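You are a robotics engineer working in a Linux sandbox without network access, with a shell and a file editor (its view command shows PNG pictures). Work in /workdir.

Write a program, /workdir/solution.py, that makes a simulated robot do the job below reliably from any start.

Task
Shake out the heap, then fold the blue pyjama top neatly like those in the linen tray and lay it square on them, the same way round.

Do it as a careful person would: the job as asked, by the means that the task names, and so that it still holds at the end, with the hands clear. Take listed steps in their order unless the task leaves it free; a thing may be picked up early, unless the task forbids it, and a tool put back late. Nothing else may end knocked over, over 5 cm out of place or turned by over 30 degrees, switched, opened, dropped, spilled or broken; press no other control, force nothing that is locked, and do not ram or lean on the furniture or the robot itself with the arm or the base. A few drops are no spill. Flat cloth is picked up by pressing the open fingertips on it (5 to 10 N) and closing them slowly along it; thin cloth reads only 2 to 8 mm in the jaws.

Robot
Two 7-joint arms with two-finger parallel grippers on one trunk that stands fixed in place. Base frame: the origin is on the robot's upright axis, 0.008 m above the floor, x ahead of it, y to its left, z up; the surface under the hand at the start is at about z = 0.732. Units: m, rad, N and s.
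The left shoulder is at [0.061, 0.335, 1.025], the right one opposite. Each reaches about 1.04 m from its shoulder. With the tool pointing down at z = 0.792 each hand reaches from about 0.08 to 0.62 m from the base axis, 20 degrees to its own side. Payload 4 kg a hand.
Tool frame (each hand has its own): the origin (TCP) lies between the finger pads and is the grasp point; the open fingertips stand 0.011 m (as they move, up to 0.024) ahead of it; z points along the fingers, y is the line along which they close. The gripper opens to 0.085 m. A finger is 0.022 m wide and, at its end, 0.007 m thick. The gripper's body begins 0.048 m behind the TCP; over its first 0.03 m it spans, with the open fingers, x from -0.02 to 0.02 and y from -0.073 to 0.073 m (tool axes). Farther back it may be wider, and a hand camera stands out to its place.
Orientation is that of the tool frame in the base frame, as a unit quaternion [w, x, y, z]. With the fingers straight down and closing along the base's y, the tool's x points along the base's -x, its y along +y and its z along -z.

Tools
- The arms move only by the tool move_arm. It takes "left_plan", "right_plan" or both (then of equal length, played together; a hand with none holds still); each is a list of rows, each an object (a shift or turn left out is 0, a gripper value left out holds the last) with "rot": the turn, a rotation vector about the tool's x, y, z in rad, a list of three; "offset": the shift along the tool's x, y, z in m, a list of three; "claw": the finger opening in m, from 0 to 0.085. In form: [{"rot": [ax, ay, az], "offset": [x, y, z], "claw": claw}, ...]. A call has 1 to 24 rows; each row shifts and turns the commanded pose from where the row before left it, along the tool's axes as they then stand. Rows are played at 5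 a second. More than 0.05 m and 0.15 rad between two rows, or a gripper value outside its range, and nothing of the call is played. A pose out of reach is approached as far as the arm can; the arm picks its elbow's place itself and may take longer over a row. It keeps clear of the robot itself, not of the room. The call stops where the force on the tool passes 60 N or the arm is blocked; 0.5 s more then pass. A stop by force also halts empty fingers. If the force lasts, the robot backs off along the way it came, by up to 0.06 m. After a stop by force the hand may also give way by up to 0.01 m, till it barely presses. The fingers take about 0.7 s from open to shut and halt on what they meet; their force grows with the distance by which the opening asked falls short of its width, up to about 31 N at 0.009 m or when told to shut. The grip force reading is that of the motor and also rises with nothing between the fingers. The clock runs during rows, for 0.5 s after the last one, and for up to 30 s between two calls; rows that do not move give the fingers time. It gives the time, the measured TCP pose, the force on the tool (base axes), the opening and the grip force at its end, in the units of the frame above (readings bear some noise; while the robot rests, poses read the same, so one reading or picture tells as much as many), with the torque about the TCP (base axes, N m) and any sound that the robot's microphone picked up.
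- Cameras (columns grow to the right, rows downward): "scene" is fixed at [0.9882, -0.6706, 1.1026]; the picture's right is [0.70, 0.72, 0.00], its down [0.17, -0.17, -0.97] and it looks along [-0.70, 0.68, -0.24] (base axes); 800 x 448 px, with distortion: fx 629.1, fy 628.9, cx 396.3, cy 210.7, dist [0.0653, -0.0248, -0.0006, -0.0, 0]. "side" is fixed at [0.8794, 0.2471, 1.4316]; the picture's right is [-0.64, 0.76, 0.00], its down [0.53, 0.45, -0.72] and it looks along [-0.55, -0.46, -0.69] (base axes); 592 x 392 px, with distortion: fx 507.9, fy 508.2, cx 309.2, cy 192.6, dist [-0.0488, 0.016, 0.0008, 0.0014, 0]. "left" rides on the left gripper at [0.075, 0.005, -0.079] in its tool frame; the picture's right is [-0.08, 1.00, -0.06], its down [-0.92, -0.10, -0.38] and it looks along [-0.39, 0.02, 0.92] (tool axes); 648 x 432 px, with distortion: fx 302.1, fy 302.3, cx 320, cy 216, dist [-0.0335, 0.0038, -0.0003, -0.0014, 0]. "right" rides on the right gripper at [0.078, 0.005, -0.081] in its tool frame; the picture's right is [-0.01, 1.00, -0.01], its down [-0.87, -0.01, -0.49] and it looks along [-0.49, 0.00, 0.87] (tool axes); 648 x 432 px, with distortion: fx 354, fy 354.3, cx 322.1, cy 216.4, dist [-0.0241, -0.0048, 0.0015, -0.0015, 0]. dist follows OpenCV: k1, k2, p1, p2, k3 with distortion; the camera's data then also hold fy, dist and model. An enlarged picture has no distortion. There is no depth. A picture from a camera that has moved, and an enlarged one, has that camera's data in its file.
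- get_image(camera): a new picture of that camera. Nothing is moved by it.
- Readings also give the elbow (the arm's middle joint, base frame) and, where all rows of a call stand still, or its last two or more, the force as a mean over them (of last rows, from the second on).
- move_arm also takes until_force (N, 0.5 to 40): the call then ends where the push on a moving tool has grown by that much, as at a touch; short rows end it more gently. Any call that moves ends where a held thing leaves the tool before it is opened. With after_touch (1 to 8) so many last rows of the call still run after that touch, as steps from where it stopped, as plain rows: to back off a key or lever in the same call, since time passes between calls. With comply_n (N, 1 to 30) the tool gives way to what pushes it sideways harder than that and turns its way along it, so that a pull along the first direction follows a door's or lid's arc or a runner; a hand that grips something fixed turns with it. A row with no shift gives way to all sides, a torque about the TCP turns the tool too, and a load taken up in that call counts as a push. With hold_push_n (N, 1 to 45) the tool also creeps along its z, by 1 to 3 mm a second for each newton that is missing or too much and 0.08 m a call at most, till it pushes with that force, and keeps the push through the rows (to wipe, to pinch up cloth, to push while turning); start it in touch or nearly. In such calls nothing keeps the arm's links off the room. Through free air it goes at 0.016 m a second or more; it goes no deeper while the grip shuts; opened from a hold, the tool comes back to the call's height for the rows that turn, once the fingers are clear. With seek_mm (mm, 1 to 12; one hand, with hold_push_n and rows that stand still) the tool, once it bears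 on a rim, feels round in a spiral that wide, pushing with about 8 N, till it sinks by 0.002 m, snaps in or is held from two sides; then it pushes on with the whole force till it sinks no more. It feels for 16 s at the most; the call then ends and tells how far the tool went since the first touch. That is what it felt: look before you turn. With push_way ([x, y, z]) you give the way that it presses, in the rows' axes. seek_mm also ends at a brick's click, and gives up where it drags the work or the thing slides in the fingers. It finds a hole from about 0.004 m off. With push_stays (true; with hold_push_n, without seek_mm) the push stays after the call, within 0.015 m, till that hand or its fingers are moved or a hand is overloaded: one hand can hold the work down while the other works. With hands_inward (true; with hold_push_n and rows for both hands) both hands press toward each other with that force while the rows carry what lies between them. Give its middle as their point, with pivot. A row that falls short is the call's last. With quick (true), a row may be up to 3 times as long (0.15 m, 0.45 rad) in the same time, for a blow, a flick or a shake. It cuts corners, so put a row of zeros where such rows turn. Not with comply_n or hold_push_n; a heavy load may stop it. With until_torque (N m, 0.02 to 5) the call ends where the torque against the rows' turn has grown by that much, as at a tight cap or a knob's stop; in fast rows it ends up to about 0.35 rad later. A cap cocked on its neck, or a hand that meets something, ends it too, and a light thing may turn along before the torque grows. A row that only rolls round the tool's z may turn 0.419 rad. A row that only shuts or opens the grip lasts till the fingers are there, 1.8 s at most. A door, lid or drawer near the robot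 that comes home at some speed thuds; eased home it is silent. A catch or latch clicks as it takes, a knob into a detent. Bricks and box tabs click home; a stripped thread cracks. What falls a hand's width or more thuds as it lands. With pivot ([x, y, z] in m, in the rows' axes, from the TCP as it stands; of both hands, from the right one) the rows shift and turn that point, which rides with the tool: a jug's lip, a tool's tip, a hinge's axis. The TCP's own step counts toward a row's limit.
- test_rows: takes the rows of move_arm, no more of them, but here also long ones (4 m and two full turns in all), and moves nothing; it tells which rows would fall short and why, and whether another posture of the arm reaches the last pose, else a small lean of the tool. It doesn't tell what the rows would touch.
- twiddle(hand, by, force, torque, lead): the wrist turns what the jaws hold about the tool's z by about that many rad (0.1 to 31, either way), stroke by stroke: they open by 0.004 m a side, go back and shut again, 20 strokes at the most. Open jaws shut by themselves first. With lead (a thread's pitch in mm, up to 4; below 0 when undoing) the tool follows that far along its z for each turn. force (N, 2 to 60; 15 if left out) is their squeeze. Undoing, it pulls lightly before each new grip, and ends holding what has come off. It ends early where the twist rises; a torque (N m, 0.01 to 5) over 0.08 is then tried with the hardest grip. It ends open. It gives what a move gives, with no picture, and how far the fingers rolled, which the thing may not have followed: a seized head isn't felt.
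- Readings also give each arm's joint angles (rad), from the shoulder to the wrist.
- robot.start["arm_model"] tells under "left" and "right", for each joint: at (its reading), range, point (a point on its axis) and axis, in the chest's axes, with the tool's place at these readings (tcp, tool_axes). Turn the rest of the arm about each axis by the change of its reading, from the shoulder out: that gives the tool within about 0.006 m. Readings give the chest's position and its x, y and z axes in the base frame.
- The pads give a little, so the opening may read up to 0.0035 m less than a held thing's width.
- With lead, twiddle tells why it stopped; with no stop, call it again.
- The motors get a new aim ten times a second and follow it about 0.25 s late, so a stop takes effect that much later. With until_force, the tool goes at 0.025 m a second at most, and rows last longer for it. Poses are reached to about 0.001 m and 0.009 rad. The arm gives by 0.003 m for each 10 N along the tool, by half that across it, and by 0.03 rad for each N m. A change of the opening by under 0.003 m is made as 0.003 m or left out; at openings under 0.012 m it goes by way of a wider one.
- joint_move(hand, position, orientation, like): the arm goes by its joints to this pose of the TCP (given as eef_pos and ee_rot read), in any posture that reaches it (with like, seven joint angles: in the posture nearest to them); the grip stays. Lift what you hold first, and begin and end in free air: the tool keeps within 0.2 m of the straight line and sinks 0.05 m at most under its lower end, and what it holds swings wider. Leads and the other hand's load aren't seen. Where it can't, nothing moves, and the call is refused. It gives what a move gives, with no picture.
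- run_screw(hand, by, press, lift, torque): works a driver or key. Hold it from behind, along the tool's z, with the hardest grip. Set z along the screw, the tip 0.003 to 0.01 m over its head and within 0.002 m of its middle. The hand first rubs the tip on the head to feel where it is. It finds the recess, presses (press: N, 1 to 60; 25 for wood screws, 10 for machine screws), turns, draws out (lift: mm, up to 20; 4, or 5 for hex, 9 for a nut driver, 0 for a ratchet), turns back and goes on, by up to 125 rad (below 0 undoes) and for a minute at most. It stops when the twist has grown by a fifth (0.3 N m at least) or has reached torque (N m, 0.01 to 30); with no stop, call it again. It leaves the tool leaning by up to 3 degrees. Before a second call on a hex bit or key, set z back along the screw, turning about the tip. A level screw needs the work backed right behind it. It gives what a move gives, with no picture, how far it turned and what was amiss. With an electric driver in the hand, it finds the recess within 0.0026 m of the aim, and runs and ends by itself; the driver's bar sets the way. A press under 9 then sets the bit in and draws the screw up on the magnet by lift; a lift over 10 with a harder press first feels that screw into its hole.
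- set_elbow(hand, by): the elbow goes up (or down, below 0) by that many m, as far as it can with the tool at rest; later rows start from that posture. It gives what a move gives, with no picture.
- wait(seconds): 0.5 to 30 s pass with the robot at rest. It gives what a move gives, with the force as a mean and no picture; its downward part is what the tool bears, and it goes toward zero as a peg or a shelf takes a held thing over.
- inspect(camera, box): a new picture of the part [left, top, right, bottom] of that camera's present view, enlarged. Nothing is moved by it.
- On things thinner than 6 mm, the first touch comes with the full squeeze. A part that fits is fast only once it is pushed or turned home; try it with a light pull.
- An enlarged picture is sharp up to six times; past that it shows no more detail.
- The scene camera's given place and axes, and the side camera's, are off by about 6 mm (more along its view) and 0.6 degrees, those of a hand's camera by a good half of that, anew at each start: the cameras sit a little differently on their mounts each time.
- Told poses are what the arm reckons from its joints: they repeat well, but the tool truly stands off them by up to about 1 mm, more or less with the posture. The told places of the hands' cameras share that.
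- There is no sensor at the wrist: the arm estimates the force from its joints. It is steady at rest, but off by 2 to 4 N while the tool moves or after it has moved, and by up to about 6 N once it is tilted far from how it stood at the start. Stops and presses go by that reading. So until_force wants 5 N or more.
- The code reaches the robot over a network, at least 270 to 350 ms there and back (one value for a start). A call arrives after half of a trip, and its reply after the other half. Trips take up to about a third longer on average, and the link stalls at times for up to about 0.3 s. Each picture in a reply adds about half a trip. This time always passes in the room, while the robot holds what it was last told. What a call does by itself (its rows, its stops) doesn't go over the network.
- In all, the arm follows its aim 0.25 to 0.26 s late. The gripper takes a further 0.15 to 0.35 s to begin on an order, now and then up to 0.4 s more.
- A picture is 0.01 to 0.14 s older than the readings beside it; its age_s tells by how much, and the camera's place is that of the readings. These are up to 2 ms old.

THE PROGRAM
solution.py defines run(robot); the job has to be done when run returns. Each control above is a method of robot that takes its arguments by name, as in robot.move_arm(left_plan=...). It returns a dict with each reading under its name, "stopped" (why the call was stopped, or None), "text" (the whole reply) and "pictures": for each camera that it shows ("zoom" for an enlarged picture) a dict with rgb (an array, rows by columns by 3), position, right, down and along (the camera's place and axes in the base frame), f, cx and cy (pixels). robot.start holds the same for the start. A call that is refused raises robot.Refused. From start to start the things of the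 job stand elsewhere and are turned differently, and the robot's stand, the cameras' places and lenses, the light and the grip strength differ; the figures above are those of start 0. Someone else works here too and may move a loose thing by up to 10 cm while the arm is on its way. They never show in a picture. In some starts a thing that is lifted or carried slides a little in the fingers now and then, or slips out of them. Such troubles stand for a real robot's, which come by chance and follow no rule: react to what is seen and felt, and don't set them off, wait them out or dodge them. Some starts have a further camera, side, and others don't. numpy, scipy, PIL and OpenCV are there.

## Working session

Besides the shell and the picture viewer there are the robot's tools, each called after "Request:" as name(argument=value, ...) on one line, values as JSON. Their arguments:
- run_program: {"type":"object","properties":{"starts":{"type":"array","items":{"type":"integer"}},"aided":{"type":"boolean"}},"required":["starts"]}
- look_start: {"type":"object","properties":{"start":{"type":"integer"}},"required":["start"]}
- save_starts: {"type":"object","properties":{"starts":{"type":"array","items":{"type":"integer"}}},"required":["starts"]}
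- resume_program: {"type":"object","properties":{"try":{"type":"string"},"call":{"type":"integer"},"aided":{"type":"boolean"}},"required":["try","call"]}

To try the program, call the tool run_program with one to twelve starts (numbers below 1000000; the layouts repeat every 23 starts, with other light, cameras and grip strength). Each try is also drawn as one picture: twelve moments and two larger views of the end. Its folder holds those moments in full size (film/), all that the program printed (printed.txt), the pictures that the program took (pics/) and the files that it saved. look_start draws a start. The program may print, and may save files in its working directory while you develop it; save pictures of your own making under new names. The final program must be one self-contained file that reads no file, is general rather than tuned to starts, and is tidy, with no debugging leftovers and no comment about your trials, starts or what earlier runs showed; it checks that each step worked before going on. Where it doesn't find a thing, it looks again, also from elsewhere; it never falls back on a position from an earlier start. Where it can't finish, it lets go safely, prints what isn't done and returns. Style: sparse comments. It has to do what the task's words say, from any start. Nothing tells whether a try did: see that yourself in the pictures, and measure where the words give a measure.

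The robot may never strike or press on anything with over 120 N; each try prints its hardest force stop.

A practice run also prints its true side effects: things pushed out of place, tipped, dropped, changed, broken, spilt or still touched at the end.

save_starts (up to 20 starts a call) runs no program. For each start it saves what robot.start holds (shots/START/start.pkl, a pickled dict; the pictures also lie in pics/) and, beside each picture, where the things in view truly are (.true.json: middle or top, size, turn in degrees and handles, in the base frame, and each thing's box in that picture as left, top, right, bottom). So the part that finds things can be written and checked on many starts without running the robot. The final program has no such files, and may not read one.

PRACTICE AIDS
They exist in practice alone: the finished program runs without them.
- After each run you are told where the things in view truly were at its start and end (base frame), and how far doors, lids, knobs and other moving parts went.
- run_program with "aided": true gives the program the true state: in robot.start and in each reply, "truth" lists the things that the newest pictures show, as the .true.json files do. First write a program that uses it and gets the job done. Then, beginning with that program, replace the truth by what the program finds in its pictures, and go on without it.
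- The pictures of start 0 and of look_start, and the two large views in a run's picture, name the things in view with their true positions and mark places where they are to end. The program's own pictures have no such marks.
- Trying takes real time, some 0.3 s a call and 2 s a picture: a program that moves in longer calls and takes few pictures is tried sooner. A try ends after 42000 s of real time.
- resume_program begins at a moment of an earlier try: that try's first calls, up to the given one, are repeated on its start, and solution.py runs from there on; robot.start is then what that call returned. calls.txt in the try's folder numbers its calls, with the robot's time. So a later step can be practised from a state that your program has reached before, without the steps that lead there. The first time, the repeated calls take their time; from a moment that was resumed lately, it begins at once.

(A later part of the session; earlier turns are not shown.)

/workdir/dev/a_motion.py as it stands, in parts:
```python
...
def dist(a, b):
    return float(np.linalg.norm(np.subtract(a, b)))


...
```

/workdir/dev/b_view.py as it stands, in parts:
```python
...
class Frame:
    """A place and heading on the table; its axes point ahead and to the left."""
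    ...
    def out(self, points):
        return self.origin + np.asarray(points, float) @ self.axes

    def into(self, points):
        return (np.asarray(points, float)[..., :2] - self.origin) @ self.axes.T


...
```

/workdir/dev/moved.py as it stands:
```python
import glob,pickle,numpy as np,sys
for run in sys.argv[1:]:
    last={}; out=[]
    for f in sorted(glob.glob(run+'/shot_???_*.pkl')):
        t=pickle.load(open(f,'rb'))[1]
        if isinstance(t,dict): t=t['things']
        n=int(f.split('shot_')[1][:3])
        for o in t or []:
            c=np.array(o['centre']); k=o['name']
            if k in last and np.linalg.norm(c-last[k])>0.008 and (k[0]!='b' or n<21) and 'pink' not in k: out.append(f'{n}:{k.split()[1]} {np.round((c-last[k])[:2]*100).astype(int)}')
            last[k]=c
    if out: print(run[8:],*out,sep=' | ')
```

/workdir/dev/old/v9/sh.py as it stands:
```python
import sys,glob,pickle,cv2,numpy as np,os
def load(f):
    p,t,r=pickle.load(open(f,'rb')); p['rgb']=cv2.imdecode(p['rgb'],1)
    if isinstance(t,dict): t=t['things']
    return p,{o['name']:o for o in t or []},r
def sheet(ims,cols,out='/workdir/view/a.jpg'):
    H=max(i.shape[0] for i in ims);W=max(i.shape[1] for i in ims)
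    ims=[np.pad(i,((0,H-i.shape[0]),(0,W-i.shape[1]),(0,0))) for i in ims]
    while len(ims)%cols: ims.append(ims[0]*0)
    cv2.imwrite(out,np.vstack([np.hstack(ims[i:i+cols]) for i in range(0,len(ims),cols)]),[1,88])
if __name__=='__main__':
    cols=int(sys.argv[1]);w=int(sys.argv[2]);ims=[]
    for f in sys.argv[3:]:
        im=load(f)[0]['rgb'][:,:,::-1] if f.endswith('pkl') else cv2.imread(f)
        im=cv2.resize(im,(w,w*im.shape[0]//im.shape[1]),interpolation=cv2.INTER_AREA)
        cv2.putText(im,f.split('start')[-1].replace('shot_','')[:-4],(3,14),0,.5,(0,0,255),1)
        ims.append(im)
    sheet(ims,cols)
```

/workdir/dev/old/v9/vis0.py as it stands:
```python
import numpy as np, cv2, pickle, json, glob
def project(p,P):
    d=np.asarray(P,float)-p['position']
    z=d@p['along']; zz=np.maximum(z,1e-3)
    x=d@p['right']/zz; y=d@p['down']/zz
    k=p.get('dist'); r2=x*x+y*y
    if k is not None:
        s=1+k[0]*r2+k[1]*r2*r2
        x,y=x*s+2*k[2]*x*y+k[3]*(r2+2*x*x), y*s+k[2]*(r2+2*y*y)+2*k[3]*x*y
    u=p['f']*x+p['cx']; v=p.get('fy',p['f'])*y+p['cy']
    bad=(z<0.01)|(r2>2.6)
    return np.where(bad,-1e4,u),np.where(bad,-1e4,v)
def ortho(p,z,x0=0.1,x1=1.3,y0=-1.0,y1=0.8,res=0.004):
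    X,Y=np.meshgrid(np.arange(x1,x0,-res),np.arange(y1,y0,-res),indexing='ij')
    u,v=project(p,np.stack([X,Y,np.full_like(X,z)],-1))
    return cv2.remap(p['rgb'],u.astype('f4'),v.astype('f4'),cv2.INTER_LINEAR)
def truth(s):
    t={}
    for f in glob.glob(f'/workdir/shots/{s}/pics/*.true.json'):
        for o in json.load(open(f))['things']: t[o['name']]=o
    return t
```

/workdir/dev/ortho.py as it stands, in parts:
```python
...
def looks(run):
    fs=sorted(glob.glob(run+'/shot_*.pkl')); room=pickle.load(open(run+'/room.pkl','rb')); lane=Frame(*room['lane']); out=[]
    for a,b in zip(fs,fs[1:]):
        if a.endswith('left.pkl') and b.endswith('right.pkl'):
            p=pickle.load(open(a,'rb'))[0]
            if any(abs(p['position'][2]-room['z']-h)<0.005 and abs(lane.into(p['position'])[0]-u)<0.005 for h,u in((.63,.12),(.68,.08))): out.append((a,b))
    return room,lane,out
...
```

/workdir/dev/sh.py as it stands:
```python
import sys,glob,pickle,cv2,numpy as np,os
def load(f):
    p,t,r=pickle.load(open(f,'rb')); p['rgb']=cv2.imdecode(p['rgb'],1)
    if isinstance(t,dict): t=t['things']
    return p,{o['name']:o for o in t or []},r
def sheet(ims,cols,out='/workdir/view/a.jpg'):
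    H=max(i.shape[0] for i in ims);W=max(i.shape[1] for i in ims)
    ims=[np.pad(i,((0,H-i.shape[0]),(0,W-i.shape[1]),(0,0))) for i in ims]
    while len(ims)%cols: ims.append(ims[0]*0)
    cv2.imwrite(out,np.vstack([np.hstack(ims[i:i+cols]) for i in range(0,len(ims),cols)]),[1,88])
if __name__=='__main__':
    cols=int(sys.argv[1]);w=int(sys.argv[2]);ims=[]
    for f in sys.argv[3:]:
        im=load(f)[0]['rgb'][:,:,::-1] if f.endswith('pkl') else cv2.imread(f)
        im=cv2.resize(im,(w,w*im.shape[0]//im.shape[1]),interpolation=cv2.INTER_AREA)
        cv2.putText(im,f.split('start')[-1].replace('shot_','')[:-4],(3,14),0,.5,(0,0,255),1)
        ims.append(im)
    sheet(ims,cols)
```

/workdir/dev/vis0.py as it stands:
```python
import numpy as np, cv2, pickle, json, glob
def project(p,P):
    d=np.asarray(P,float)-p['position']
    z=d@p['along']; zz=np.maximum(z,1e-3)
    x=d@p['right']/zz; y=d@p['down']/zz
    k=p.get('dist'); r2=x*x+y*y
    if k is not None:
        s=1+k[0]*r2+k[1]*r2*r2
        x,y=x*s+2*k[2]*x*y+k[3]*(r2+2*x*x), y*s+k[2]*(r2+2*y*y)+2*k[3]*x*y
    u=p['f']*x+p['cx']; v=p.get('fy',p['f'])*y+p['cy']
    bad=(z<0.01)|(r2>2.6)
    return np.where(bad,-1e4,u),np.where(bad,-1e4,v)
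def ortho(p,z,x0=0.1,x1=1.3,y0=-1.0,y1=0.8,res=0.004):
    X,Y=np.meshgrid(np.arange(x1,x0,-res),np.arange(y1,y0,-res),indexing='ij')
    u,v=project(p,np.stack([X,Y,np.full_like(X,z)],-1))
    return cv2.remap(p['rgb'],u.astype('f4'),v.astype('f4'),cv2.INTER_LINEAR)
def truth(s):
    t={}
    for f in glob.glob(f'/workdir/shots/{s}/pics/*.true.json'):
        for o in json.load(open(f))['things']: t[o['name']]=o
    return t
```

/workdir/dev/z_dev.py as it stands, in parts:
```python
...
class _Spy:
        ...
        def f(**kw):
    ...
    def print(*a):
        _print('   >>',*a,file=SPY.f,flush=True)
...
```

View /workdir/view/a.jpg

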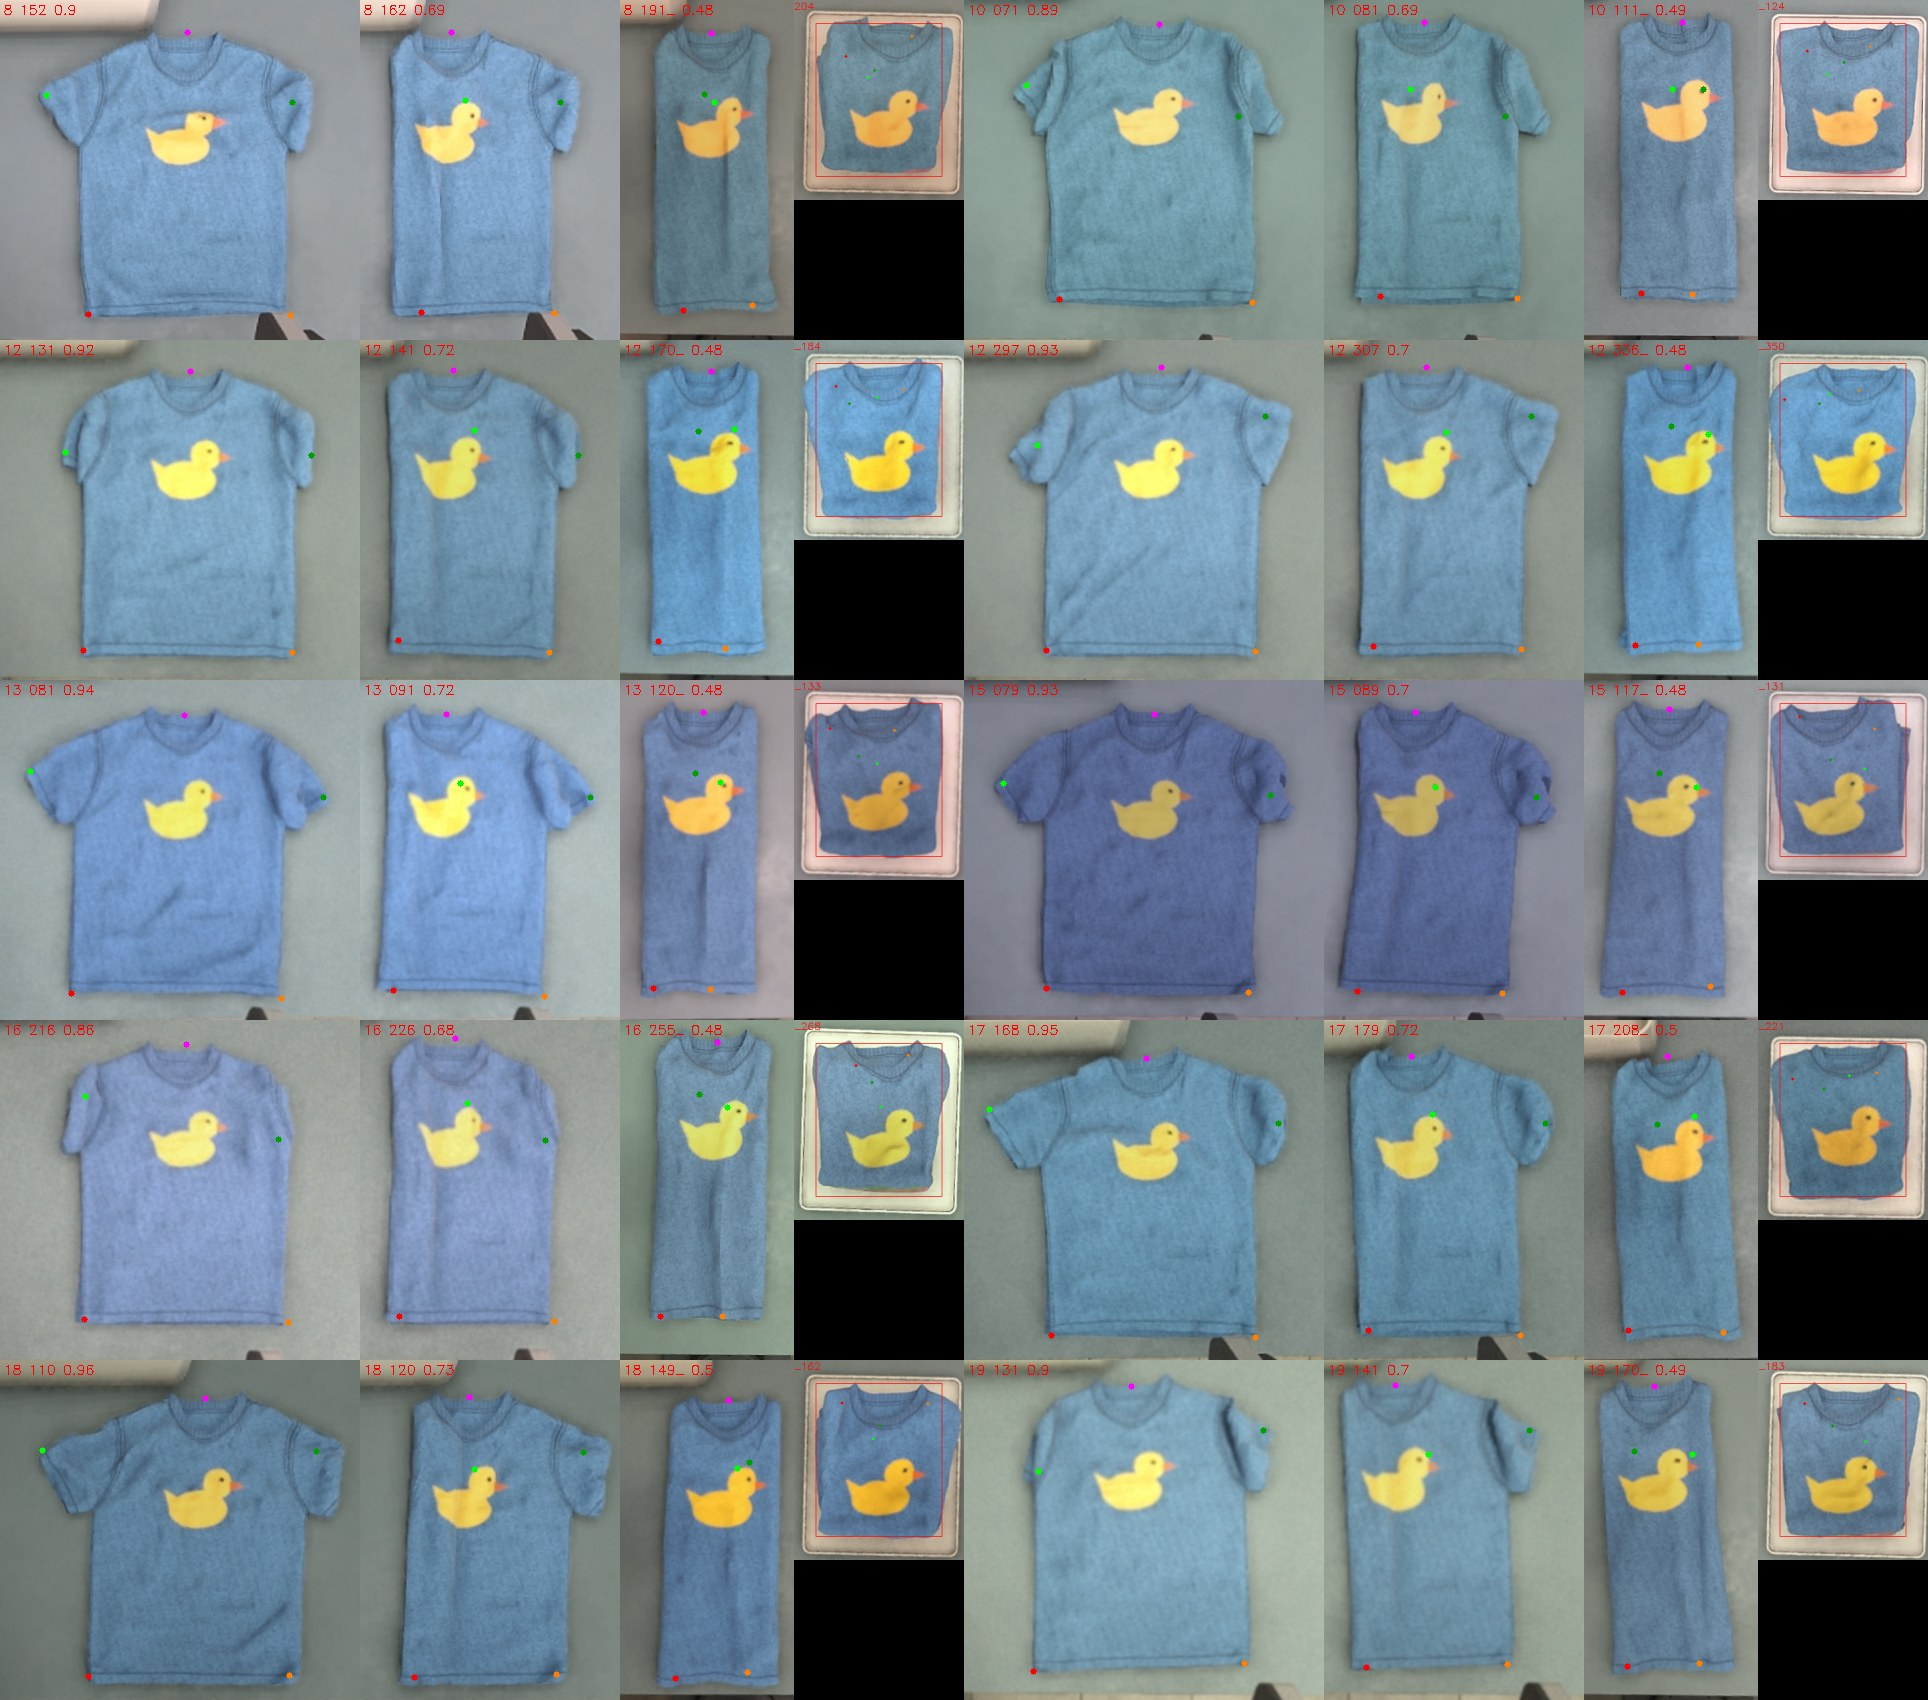

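```bash
cd /workdir/dev && python3 - <<'E'
import pickle,re,numpy as np
from ortho import *
for s in range(8,20):
    run=f'../runs/015_start{s}'
    room,lane,LL=looks(run); c=Frame(*room['corner'])
    os_=[o for f in sorted(glob.glob(run+'/shot_0[0-6]*.pkl')) for o in [load(f)[1].get('wash tub')] if o]
    o=os_[-1]; g=Frame(o['centre'],o['yaw']+90)
    cs=lane.into(g.out(np.array([[-1,-1],[-1,1]])*np.array(o['size'][:2])[::-1]/2))
    print(s,'lane',lane.origin.round(3),round(lane.head,1),'wall',c.into(lane.origin)[1].round(2),'rim',cs.round(3).tolist(),o['size'],'depth',round(room['depth'],3),'home',lane.into(os_[0]['centre']).round(2))
E
for s in 8 10 12 15 16 17 18 19; do grep -A4 '>> strip' ../runs/015_start$s/log.txt | grep -v get_image | tail -n 2 | sed 's/ey[^|]*//g; s/push_way[^|]*//' | cut -c1-220; done
```

```text
8 lane [0.405 0.071] -3.2 wall -0.39 rim [[0.234, 0.06], [0.305, 0.372]] [0.32, 0.25, 0.09] depth 0.804 home [0.39 0.19]
9 lane [0.421 0.08 ] -6.5 wall -0.38 rim [[0.276, 0.01], [0.229, 0.326]] [0.32, 0.25, 0.09] depth 0.799 home [0.38 0.19]
10 lane [0.384 0.045] 4.0 wall -0.46 rim [[0.234, 0.127], [0.301, 0.44]] [0.32, 0.25, 0.09] depth 0.795 home [0.39 0.26]
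11 lane [0.403 0.071] -3.2 wall -0.38 rim [[0.295, 0.018], [0.333, 0.336]] [0.32, 0.25, 0.09] depth 0.806 home [0.44 0.16]
12 lane [0.396 0.067] -2.0 wall -0.4 rim [[0.33, 0.061], [0.319, 0.381]] [0.32, 0.25, 0.09] depth 0.804 home [0.45 0.23]
13 lane [0.389 0.076] 5.8 wall -0.48 rim [[0.283, 0.115], [0.281, 0.435]] [0.32, 0.25, 0.09] depth 0.803 home [0.41 0.28]
14 lane [0.439 0.11 ] -5.0 wall -0.39 rim [[0.234, 0.046], [0.306, 0.357]] [0.32, 0.25, 0.09] depth 0.807 home [0.39 0.17]
15 lane [0.39  0.055] 3.0 wall -0.43 rim [[0.358, 0.027], [0.249, 0.327]] [0.32, 0.25, 0.09] depth 0.806 home [0.42 0.22]
16 lane [0.408 0.082] 0.8 wall -0.41 rim [[0.26, 0.082], [0.258, 0.402]] [0.32, 0.25, 0.09] depth 0.806 home [0.38 0.24]
17 lane [0.416 0.079] -6.0 wall -0.4 rim [[0.26, 0.019], [0.249, 0.339]] [0.32, 0.25, 0.09] depth 0.805 home [0.38 0.18]
18 lane [0.393 0.073] -3.5 wall -0.38 rim [[0.334, -0.008], [0.248, 0.301]] [0.32, 0.25, 0.09] depth 0.799 home [0.41 0.18]
19 lane [0.39  0.058] 0.5 wall -0.41 rim [[0.231, 0.096], [0.322, 0.403]] [0.32, 0.25, 0.09] depth 0.813 home [0.4  0.21]
#193 [4929s] t=553.0 move_arm left_plan=8 right_plan=8 hold_push_n=8 | L [0.649 0.108 0.759] F[-2.2  0.9  8.5] w6.5 | R [ 0.648 -0.005  0.76 ] F[-0.5  1.3  7.8] w8.7 
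#194 [4990s] t=556.8 move_arm left_plan=13 right_plan=13 | L [0.643 0.11  1.024] F[-0.5  0.6 -0.2] w6.1 | R [ 0.641 -0.007  1.022] F[-0.7  0.8 -0.4] w7.2 
#113 [2545s] t=302.7 move_arm left_plan=8 right_plan=8 hold_push_n=8 | L [0.642 0.112 0.775] F[-0.2 -1.2  9.1] w6.8 | R [ 0.653 -0.     0.777] F[2.1 2.3 8.1] w8.0 
#114 [2630s] t=307.1 move_arm left_plan=13 right_plan=13 | L [0.636 0.118 1.04 ] F[ 1.6 -1.4 -3.1] w6.5 | R [ 0.646 -0.008  1.039] F[-0.7  1.4 -0.4] w6.8 
#338 [8164s] t=959.6 move_arm left_plan=8 right_plan=8 hold_push_n=8 | L [0.646 0.106 0.778] F[0.2 1.8 7.6] w8.1 | R [ 0.646 -0.008  0.779] F[ 1.1 -1.   7.9] w7.2 
#339 [8226s] t=964.1 move_arm left_plan=13 right_plan=13 | L [0.64  0.108 1.044] F[-0.3  1.6  0.8] w6.8 | R [ 0.641 -0.008  1.042] F[ 1.3 -1.2 -0.4] w6.8 
#119 [2315s] t=312.9 move_arm left_plan=9 right_plan=9 hold_push_n=8 | L [0.641 0.128 0.773] F[1.8 0.3 7.4] w7.0 | R [0.641 0.015 0.774] F[-2.7 -0.3  8. ] w9.0 
#120 [2391s] t=316.6 move_arm left_plan=13 right_plan=13 | L [0.634 0.134 1.029] F[-0.1 -0.7 -1.4] w6.6 | R [0.633 0.009 1.028] F[-2.9  2.1 -0.9] w8.6 
#257 [6747s] t=726.2 move_arm left_plan=8 right_plan=8 hold_push_n=8 | L [0.681 0.135 0.767] F[-0.2 -1.3  8.2] w8.5 | R [0.679 0.024 0.767] F[0.2 1.5 8. ] w8.1 
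#258 [6798s] t=730.6 move_arm left_plan=13 right_plan=13 | L [0.676 0.139 1.029] F[-0.6 -1.2 -3. ] w7.5 | R [0.672 0.02  1.028] F[ 1.8  0.6 -0.9] w7.2 
#210 [5655s] t=619.4 move_arm left_plan=9 right_plan=9 hold_push_n=8 | L [0.647 0.109 0.764] F[ 0.9 -0.9  8. ] w7.5 | R [ 0.642 -0.002  0.763] F[ 1.5 -1.2  7.7] w8.4 
#211 [5734s] t=624.0 move_arm left_plan=14 right_plan=14 | L [0.642 0.113 1.019] F[ 0.4 -1.2 -0.2] w7.2 | R [ 0.636 -0.003  1.017] F[ 1.2 -1.6 -1.2] w7.5 
#151 [3961s] t=416.1 move_arm left_plan=8 right_plan=8 hold_push_n=8 | L [0.627 0.097 0.775] F[-0.5 -2.4  7.8] w7.2 | R [ 0.62  -0.019  0.775] F[2.  0.6 7.3] w7.2 
#152 [4034s] t=419.8 move_arm left_plan=13 right_plan=13 | L [0.62  0.105 1.04 ] F[ 0.4 -3.1  1.2] w6.8 | R [ 0.613 -0.025  1.038] F[-0.3  2.6 -1.3] w6.8 
#172 [4399s] t=492.6 move_arm left_plan=9 right_plan=9 hold_push_n=8 | L [0.639 0.13  0.769] F[-1.4  0.8  7.9] w7.2 | R [0.649 0.021 0.769] F[-0.6  0.   7.9] w7.6 
#173 [4470s] t=496.4 move_arm left_plan=13 right_plan=13 | L [0.631 0.137 1.026] F[ 0.2 -0.5 -0.7] w7.2 | R [0.642 0.012 1.023] F[ 0.2 -0.4 -0.4] w7.2 
```

```bash
cd /workdir/dev && cat > acts.py <<'E'
from ortho import *
for run in sys.argv[1:]:
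    if not os.path.exists(run+'/room.pkl'): continue
    room,lane,L=looks(run); T={int(m.group(1)):l for l in open(run+'/log.txt') for m in [re.match(r'#(\d+) ',l)] if m}
    num=lambda f:int(f.split('shot_')[1][:3]); out=[]
    P=lambda l:[np.array(x.split(),float) for x in re.findall(r'[LR] \[([^\]]*)\]',l)]
    for (a,_),(b,_) in zip(L,L[1:]):
        ls=[T[n] for n in range(num(a),num(b))]; o=load(a)[1].get('blue pyjama top'); o2=load(b)[1].get('blue pyjama top')
        k=[l for l in ls if 'hold_push' in l]
        if not k or not o or not o2: out.append('?'); continue
        pts=np.array(o['own_corners']+[o['neck']])[:,:2]
        def name(p):
            d=np.linalg.norm(pts-p[:2],axis=1); return 'hHCcn'[d.argmin()] if d.min()<.055 else '-'
        s=''.join(name(p) for p in P(k[0])); u=[l for l in ls if 'until_force=5' in l]
        if u: s+='%.0f'%(100*dist(*P(u[0])))
        elif len(s)==2: s='['+s+']'
        out.append(s+'>%.0f'%(100*o2['lies_open']))
    print(run.split('/')[-1],*out)
E
python3 acts.py ../runs/01[2-5]_start*
```

```text
012_start10
013_start10
014_start0 H>31 c-41>68 [cC]>67 [hH]>85 [hH]>81 [--]>64 [--]>46 ?
014_start1 n>43 [nh]>36 -h45>50 Cc32>70 Hc47>56 Cc47>70 [Hh]>88 [hH]>91 [--]>72 [--]>53 ?
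014_start10 c>31 cC33>42 cH34>30 C>36 Ch47>66 Cc42>70 [Hh]>92 [hH]>92 [--]>72 [--]>52 ?
014_start11 h>30 Ch42>55 [Cc]>69 [Hh]>89 [hH]>87 [--]>66
014_start2 C>38 Ch39>36 c>39 cH45>54 cC40>62 cH47>48 cC41>64 cH47>53
014_start3 c>36 Cc46>65 [Hh]>88 [hH]>90 [--]>72 [--]>53 ?
014_start4 c>36 Hc47>66 [Cc]>64 [Hh]>89 [hH]>92 [--]>71 [--]>54 ?
014_start5 C>36 cC45>66 [hH]>80 [hH]>77 [--]>60 [--]>44 ?
014_start6 hC44>57 c-20>75 [cH]>60 cC46>69 [hH]>86 [hH]>84 [--]>65 [--]>48 ?
014_start7 c>44 cC46>73 [hH]>84 [hH]>80 [--]>61 [--]>45 ?
014_start8 c>31 Cc43>64 C-42>70 [Hh]>89 [hH]>87 [--]>66 [--]>54 ?
014_start9 C>34 cC47>70 [hH]>70 [hH]>85 [hH]>79 [--]>61 [--]>47 ?
015_start10 c>44 cC40>62 [hH]>84 [--]>89 [--]>69 [--]>49
015_start11 ->19 c>31 cH44>61 cC45>67 [hH]>82 [c-]>82 [hH]>87 [--]>70 [-C]>78 [hH]>89 [--]>86 [hH]>86 [--]>83 [hH]>91 [--]>87 [--]>70 [--]>46
015_start12 ->34 C-33>68 [Hh]>77 nh47>61 nH43>72 cH47>60 cC45>68 [hH]>83 [c-]>86 [hH]>92 [--]>72 [-c]>48 [--]>29 c>33 hn45>62 [hC]>47 hn47>41 c-33>42 hC47>53 cC45>68 [hH]>83 [-C]>85 [hH]>93 [--]>70 [--]>48
015_start13 c>33 cC40>60 [hH]>84 [-C]>88 [hH]>94 [--]>72 [--]>48 [--]>28 c>29 hH38>49 Hn44>64 hn46>53 Hn41>40 hn44>42 Hn39>36 hn41>34 -n40>34 c>36 cC45>69
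015_start14 ->19 n>23 H>33 Hn41>68 Hc46>67 Cc47>71 [Hh]>93 [hH]>90 [--]>70 [--]>46
015_start15 C>38 Cc45>66 [Hh]>92 [hH]>93 [--]>70 [--]>48
015_start16 C>31 Ch42>52 -c34>74 [Hh]>88 [hH]>90 [--]>71 [-n]>47 [-n]>62 hn47>54 Hn37>37 hn41>28 hC46>70 cC45>66 [hH]>85 [--]>85 [hH]>91 [--]>86 [--]>68 [-c]>48
015_start17 C>34 cC43>69 [hH]>84 [--]>86 [hH]>92 [--]>84 [hH]>85 [hH]>33 ->34 cH42>67 cC45>64 [hH]>82 [--]>85 [hH]>95 [--]>72 [-c]>50
015_start18 c>19 ->24 C>32 nh47>51 CH35>83 Cc45>70 [Hh]>91 [hH]>96 [--]>73 [--]>50
015_start19 c>36 Hc42>60 Cc47>64 [Hh]>93 [hH]>94 [--]>72 [--]>50 [--]>63 [hH]>85 [--]>90 [--]>70 [--]>49
015_start8 c>40 Hc47>59 Cc44>68 [Hh]>89 [hH]>89 [-C]>85 [hH]>87 [--]>68 [c-]>73 [hH]>78 [--]>81 [hH]>90 [--]>69 [--]>48
015_start9 C>29 cC47>74 [hH]>81 [cC]>82 [hH]>81 [hH]>87 [--]>67 [--]>47 [C-]>58 hn47>53 H-37>38 h-44>28 Hn37>29 c>37 cC47>81 [hH]>85 [--]>85 [--]>69
```

```bash
cd /workdir/dev && mkdir -p old/v11 && cp [a-e]_*.py b2_shirt.py old/v11/ && python3 moved.py ../runs/015_start* | tail -n 15; python3 - <<'E'
import pickle,glob,numpy as np
for f in sorted(glob.glob('../runs/01[45]_start*/room.pkl')):
    r=pickle.load(open(f,'rb')); print(f.split('/')[2][4:],r['pile'][2].round(3),round(r['pile'][3]-r['z'],3),end=' | ')
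E
ls ../runs/015_start14/shot_0[0-3]*; sed -n 14,36p ../runs/015_start14/log.txt | cut -c1-200; python3 sh.py 2 648 ../runs/015_start14/shot_01[5-9]*left.pkl ../runs/015_start14/shot_02[0-8]*left.pkl
```

```text
015_start10 | 76:tub [25  1] | 102:green [-1 16] | 104:tray [-1 16] | 141:green [  1 -16] | 154:tub [-23  -1]
015_start11 | 102:tub [16  0] | 213:tub [-15   1]
015_start12 | 136:tub [17 -1] | 161:green [ 1 21] | 163:tray [ 1 21] | 196:green [ -1 -21] | 196:tray [ -1 -21] | 327:green [ 1 21] | 327:tray [ 1 21] | 367:green [ -1 -21] | 380:tub [-15   1]
015_start13 | 86:tub [24  2] | 111:green [-2 16] | 111:tray [-2 15] | 145:green [  1 -15] | 145:tray [  1 -15] | 283:tub [-22  -2]
015_start14 | 112:tub [19 -1] | 139:green [ 2 15] | 141:tray [ 2 15] | 173:green [ -4 -12] | 173:tray [ -4 -12] | 227:tub [-18   0]
015_start15 | 84:tub [22 -2] | 108:green [-1 12] | 108:tray [-1 12] | 148:green [  1 -11] | 148:tray [  1 -11] | 161:tub [-18   3] | 171:tub [-4 -2]
015_start16 | 97:tub [26  1] | 246:green [ 0 12] | 246:tray [ 0 12] | 284:green [  0 -11] | 284:tray [  0 -11] | 297:tub [-24   0]
015_start17 | 173:tub [20 -2] | 199:green [ 2 22] | 201:tray [ 2 21] | 238:green [ -2 -21] | 251:tub [-18   2]
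015_start18 | 115:tub [19 -4] | 140:green [ 1 18] | 140:tray [ 1 18] | 178:green [ -1 -18] | 178:tray [ -1 -18] | 192:tub [-17   4]
015_start19 | 86:tub [22 -1] | 161:green [ 0 20] | 161:tray [ 0 20] | 199:green [  0 -19] | 199:tray [  0 -19] | 212:tub [-21   0]
015_start8 | 106:tub [21 -1] | 182:green [ 1 13] | 182:tray [ 1 12] | 220:green [ -1 -12] | 220:tray [ -1 -12] | 233:tub [-19   1]
015_start9 | 94:tub [20 -4] | 213:tub [0 1] | 218:tub [ 2 -1]
start0 [0.214 0.177] 0.04 | start1 [0.213 0.177] 0.043 | start10 [0.212 0.176] 0.037 | start11 [0.214 0.176] 0.039 | start2 [0.211 0.175] 0.036 | start3 [0.212 0.177] 0.044 | start4 [0.214 0.178] 0.043 | start5 [0.212 0.176] 0.043 | start6 [0.213 0.176] 0.035 | start7 [0.212 0.177] 0.038 | start8 [0.214 0.177] 0.04 | start9 [0.214 0.176] 0.046 | start10 [0.213 0.177] 0.036 | start11 [0.215 0.176] 0.037 | start12 [0.214 0.177] 0.045 | start13 [0.213 0.177] 0.043 | start14 [0.211 0.176] 0.05 | start15 [0.21  0.176] 0.045 | start16 [0.213 0.177] 0.043 | start17 [0.213 0.176] 0.036 | start18 [0.212 0.177] 0.038 | start19 [0.213 0.177] 0.048 | start8 [0.214 0.177] 0.04 | start9 [0.214 0.176] 0.046 | ../runs/015_start14/shot_001_left.pkl
../runs/015_start14/shot_002_right.pkl
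../runs/015_start14/shot_005_left.pkl
../runs/015_start14/shot_006_right.pkl
../runs/015_start14/shot_011_left.pkl
../runs/015_start14/shot_013_right.pkl
../runs/015_start14/shot_015_right.pkl
../runs/015_start14/shot_017_left.pkl
../runs/015_start14/shot_019_left.pkl
../runs/015_start14/shot_026_left.pkl
../runs/015_start14/shot_028_left.pkl
../runs/015_start14/shot_030_left.pkl
../runs/015_start14/shot_031_right.pkl
../runs/015_start14/shot_038_left.pkl
../runs/015_start14/shot_039_right.pkl
#12 [28s] t=33.4 move_arm right_plan=4 quick=True | R [ 0.494 -0.47   1.079] F[ 2.   2.2 -0.4] w85.2 ey-0.34 q[-0.1  0.1  0.4  1.8 -0.3  0.9  0.6]
#13 [30s] t=None get_image camera=right
#14 [31s] t=36.4 move_arm right_plan=2 quick=True | R [ 0.491 -0.273  1.076] F[-0.3  2.6 -0.4] w85.2 ey-0.33 q[ 0.3  0.   0.1  1.8  0.1  0.9 -0.2]
#15 [32s] t=None get_image camera=right
#16 [34s] t=38.8 move_arm left_plan=2 quick=True | L [0.634 0.278 1.166] F[-1.7 -0.2  3.6] w85.2 ey0.32 q[ 0.2  0.2  0.1  1.4  0.   0.9 -0.1]
#17 [35s] t=None get_image camera=left
#18 [36s] t=41.5 move_arm left_plan=1 quick=True | L [0.742 0.255 1.167] F[-1.4  0.4  3.2] w85.2 ey0.30 q[ 0.2  0.5  0.1  1.   0.   1.  -0.1]
#19 [37s] t=None get_image camera=left
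   >> tub [0.842 0.252] -17.5 [0.254 0.325]
#20 [39s] t=45.1 move_arm left_plan=4 quick=True | L [0.746 0.118 0.886] F[-1.3 -0.3  4.1] w45.2 ey0.25 q[ 0.3  0.7 -0.   1.6  0.  -0.  -0. ]
#21 [42s] t=49.9 move_arm left_plan=8 until_force=8 | L [0.743 0.117 0.807] F[-1.6 -1.3  2.5] w45.2 ey0.24 q[ 0.3  0.9  0.   1.7  0.  -0.2 -0. ]
#22 [44s] t=52.1 move_arm left_plan=2 | L [0.743 0.116 0.807] F[-1.9 -0.6  3.2] w4.0 ey0.24 q[ 0.3  0.9 -0.   1.7  0.  -0.2 -0. ]
#23 [56s] t=62.0 move_arm left_plan=15 until_force=20 | L [0.962 0.09  0.809] F[-2.7 -1.   0.7] w4.0 ey0.19 q[ 0.4  1.4  0.3  0.4 -0.1  0.6 -0.3]
#24 [59s] t=64.4 move_arm left_plan=3 | L [0.946 0.09  0.889] F[-1.9  0.4 -0.5] w40.0 ey0.19 q[ 0.4  1.2  0.3  0.6 -0.1  0.6 -0.3]
#25 [60s] t=66.6 move_arm left_plan=4 quick=True | L [0.633 0.279 1.163] F[-0.5 -0.1  0.5] w85.2 ey0.31 q[ 0.3  0.2  0.3  1.5 -0.   0.9 -0.1]
#26 [61s] t=None get_image camera=left
#27 [63s] t=69.2 move_arm left_plan=2 quick=True | L [0.813 0.258 1.168] F[-1.6 -1.7  2.7] w85.2 ey0.28 q[ 0.2  0.7  0.3  0.6 -0.2  1.2 -0. ]
#28 [64s] t=None get_image camera=left
   >> tub [1.025 0.245] -5.0 [0.265 0.324]
#29 [66s] t=72.7 move_arm left_plan=3 right_plan=3 quick=True | L [0.504 0.227 1.296] F[-2.2  0.5  4. ] w85.2 ey0.33 q[ 0.6 -0.   0.2  1.2  0.2  1.4 -0.3] | R [ 0.477 -0.043  1.284] F[-1.4 -0.4 -1.4] 
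#30 [67s] t=None get_image camera=left
#31 [68s] t=None get_image camera=right
#32 [100s] t=77.6 move_arm left_plan=8 right_plan=8 quick=True | L [0.557 0.322 1.233] F[-1.3 -1.6  2.7] w85.2 ey0.32 q[ 0.4  0.1  0.4  1.3 -0.   1.2  0. ] | R [ 0.69  -0.071  0.772] F[-2.6  0.9  2.9]
```

View /workdir/view/a.jpg

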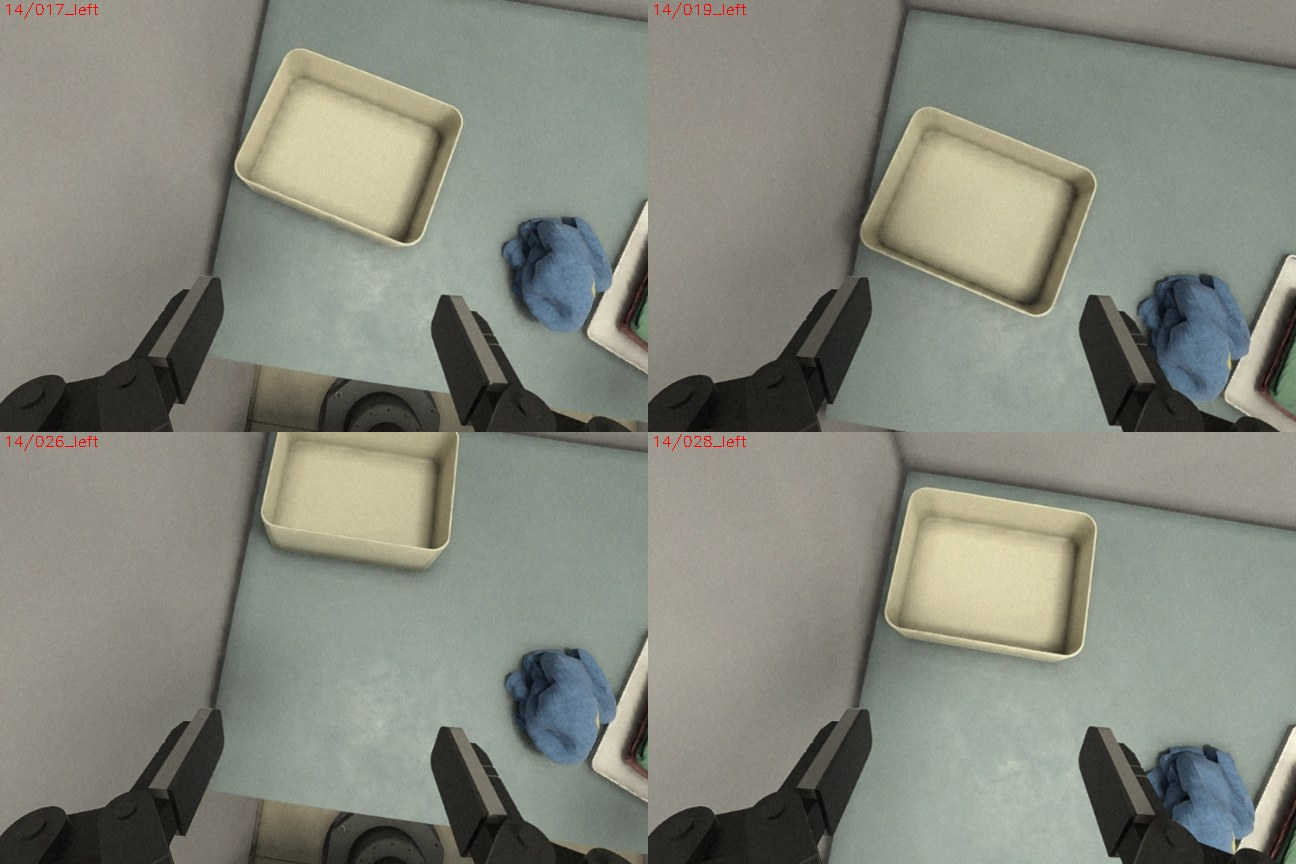

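Request:
save_starts(starts=[100,1000,5000,77777,123456])

```text
shots/100: start.pkl, pics/000_scene.true.json, pics/000_right.true.json, pics/000_left.true.json, pics/000_side.true.json
shots/1000: start.pkl, pics/000_scene.true.json, pics/000_right.true.json, pics/000_left.true.json, pics/000_side.true.json
shots/5000: start.pkl, pics/000_scene.true.json, pics/000_right.true.json, pics/000_left.true.json, pics/000_side.true.json
shots/77777: start.pkl, pics/000_scene.true.json, pics/000_right.true.json, pics/000_left.true.json, pics/000_side.true.json
shots/123456: start.pkl, pics/000_scene.true.json, pics/000_right.true.json, pics/000_left.true.json, pics/000_side.true.json
```

```bash
cd /workdir/dev && python3 - <<'E'
import vis0,pickle
for s in (100,1000,5000,77777,123456):
    for k in (s%23,s):
        t=vis0.truth(k); st=pickle.load(open(f'../shots/{k}/start.pkl','rb'))
        print(k,list(st['pictures']),[round(x,2) for x in st['pictures']['scene']['position']],' | '.join(f"{n.replace('folded ','')[:5]} {o['centre']} {o.get('size','')} {o.get('yaw','')}" for n,o in sorted(t.items()) if 'pink' not in n))
import glob
print([k for k in range(20) if 'side' not in pickle.load(open(f'../shots/{k}/start.pkl','rb'))['pictures']])
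E
```

```text
8 ['scene', 'right', 'left', 'side'] [np.float64(1.02), np.float64(-0.36), np.float64(1.18)] blue  [0.607, -0.061, 0.758]   | green [0.563, -0.381, 0.767] [0.189, 0.229, 0.021] -101.0 | linen [0.561, -0.385, 0.736] [0.26, 0.3, 0.011] -102.0 | wash  [0.806, 0.237, 0.776] [0.32, 0.25, 0.09] -106.0
100 ['scene', 'right', 'left', 'side'] [np.float64(0.96), np.float64(-0.54), np.float64(1.07)] blue  [0.607, -0.061, 0.758]   | green [0.563, -0.381, 0.767] [0.189, 0.229, 0.021] -101.0 | linen [0.561, -0.385, 0.736] [0.26, 0.3, 0.011] -102.0
11 ['scene', 'right', 'left', 'side'] [np.float64(1.03), np.float64(-0.47), np.float64(1.12)] blue  [0.636, -0.103, 0.768]   | green [0.575, -0.434, 0.771] [0.189, 0.229, 0.021] -76.0 | wash  [0.85, 0.208, 0.78] [0.32, 0.25, 0.09] -100.0
1000 ['scene', 'right', 'left', 'side'] [np.float64(0.95), np.float64(-0.58), np.float64(1.08)] blue  [0.636, -0.103, 0.768]   | green [0.575, -0.434, 0.771] [0.189, 0.229, 0.021] -76.0 | linen [0.575, -0.439, 0.74] [0.26, 0.3, 0.011] -77.0
9 ['scene', 'right', 'left', 'side'] [np.float64(0.13), np.float64(-0.75), np.float64(1.09)] blue  [0.631, -0.132, 0.771]   | green [0.584, -0.491, 0.774] [0.189, 0.229, 0.021] -68.0 | linen [0.584, -0.496, 0.743] [0.26, 0.3, 0.011] -69.0
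5000 ['scene', 'right', 'left', 'side'] [np.float64(0.62), np.float64(-0.76), np.float64(1.06)] blue  [0.631, -0.132, 0.771]   | green [0.584, -0.491, 0.774] [0.189, 0.229, 0.021] -68.0 | linen [0.584, -0.496, 0.743] [0.26, 0.3, 0.011] -69.0 | wash  [0.816, 0.223, 0.783] [0.32, 0.25, 0.09] -88.0
14 ['scene', 'right', 'left', 'side'] [np.float64(0.78), np.float64(-0.82), np.float64(1.1)] blue  [0.663, -0.14, 0.762]   | green [0.628, -0.378, 0.768] [0.189, 0.229, 0.021] -116.0 | linen [0.625, -0.382, 0.737] [0.26, 0.3, 0.011] -118.0
77777 ['scene', 'right', 'left', 'side'] [np.float64(0.1), np.float64(-0.68), np.float64(1.15)] blue  [0.663, -0.14, 0.762]   | green [0.628, -0.378, 0.768] [0.189, 0.229, 0.021] -116.0 | linen [0.625, -0.382, 0.737] [0.26, 0.3, 0.011] -118.0 | wash  [0.844, 0.249, 0.777] [0.32, 0.25, 0.09] -108.0
15 ['scene', 'right', 'left', 'side'] [np.float64(0.74), np.float64(-0.7), np.float64(1.12)] blue  [0.667, -0.033, 0.773]   | green [0.637, -0.364, 0.779] [0.189, 0.229, 0.021] -91.0 | linen [0.636, -0.369, 0.749] [0.26, 0.3, 0.011] -92.0 | wash  [0.799, 0.296, 0.788] [0.32, 0.25, 0.09] -67.0
123456 ['scene', 'right', 'left', 'side'] [np.float64(1.07), np.float64(-0.45), np.float64(1.16)] blue  [0.667, -0.034, 0.773]   | green [0.637, -0.364, 0.779] [0.189, 0.229, 0.021] -91.0 | wash  [0.799, 0.296, 0.788] [0.32, 0.25, 0.09] -67.0
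[]
```

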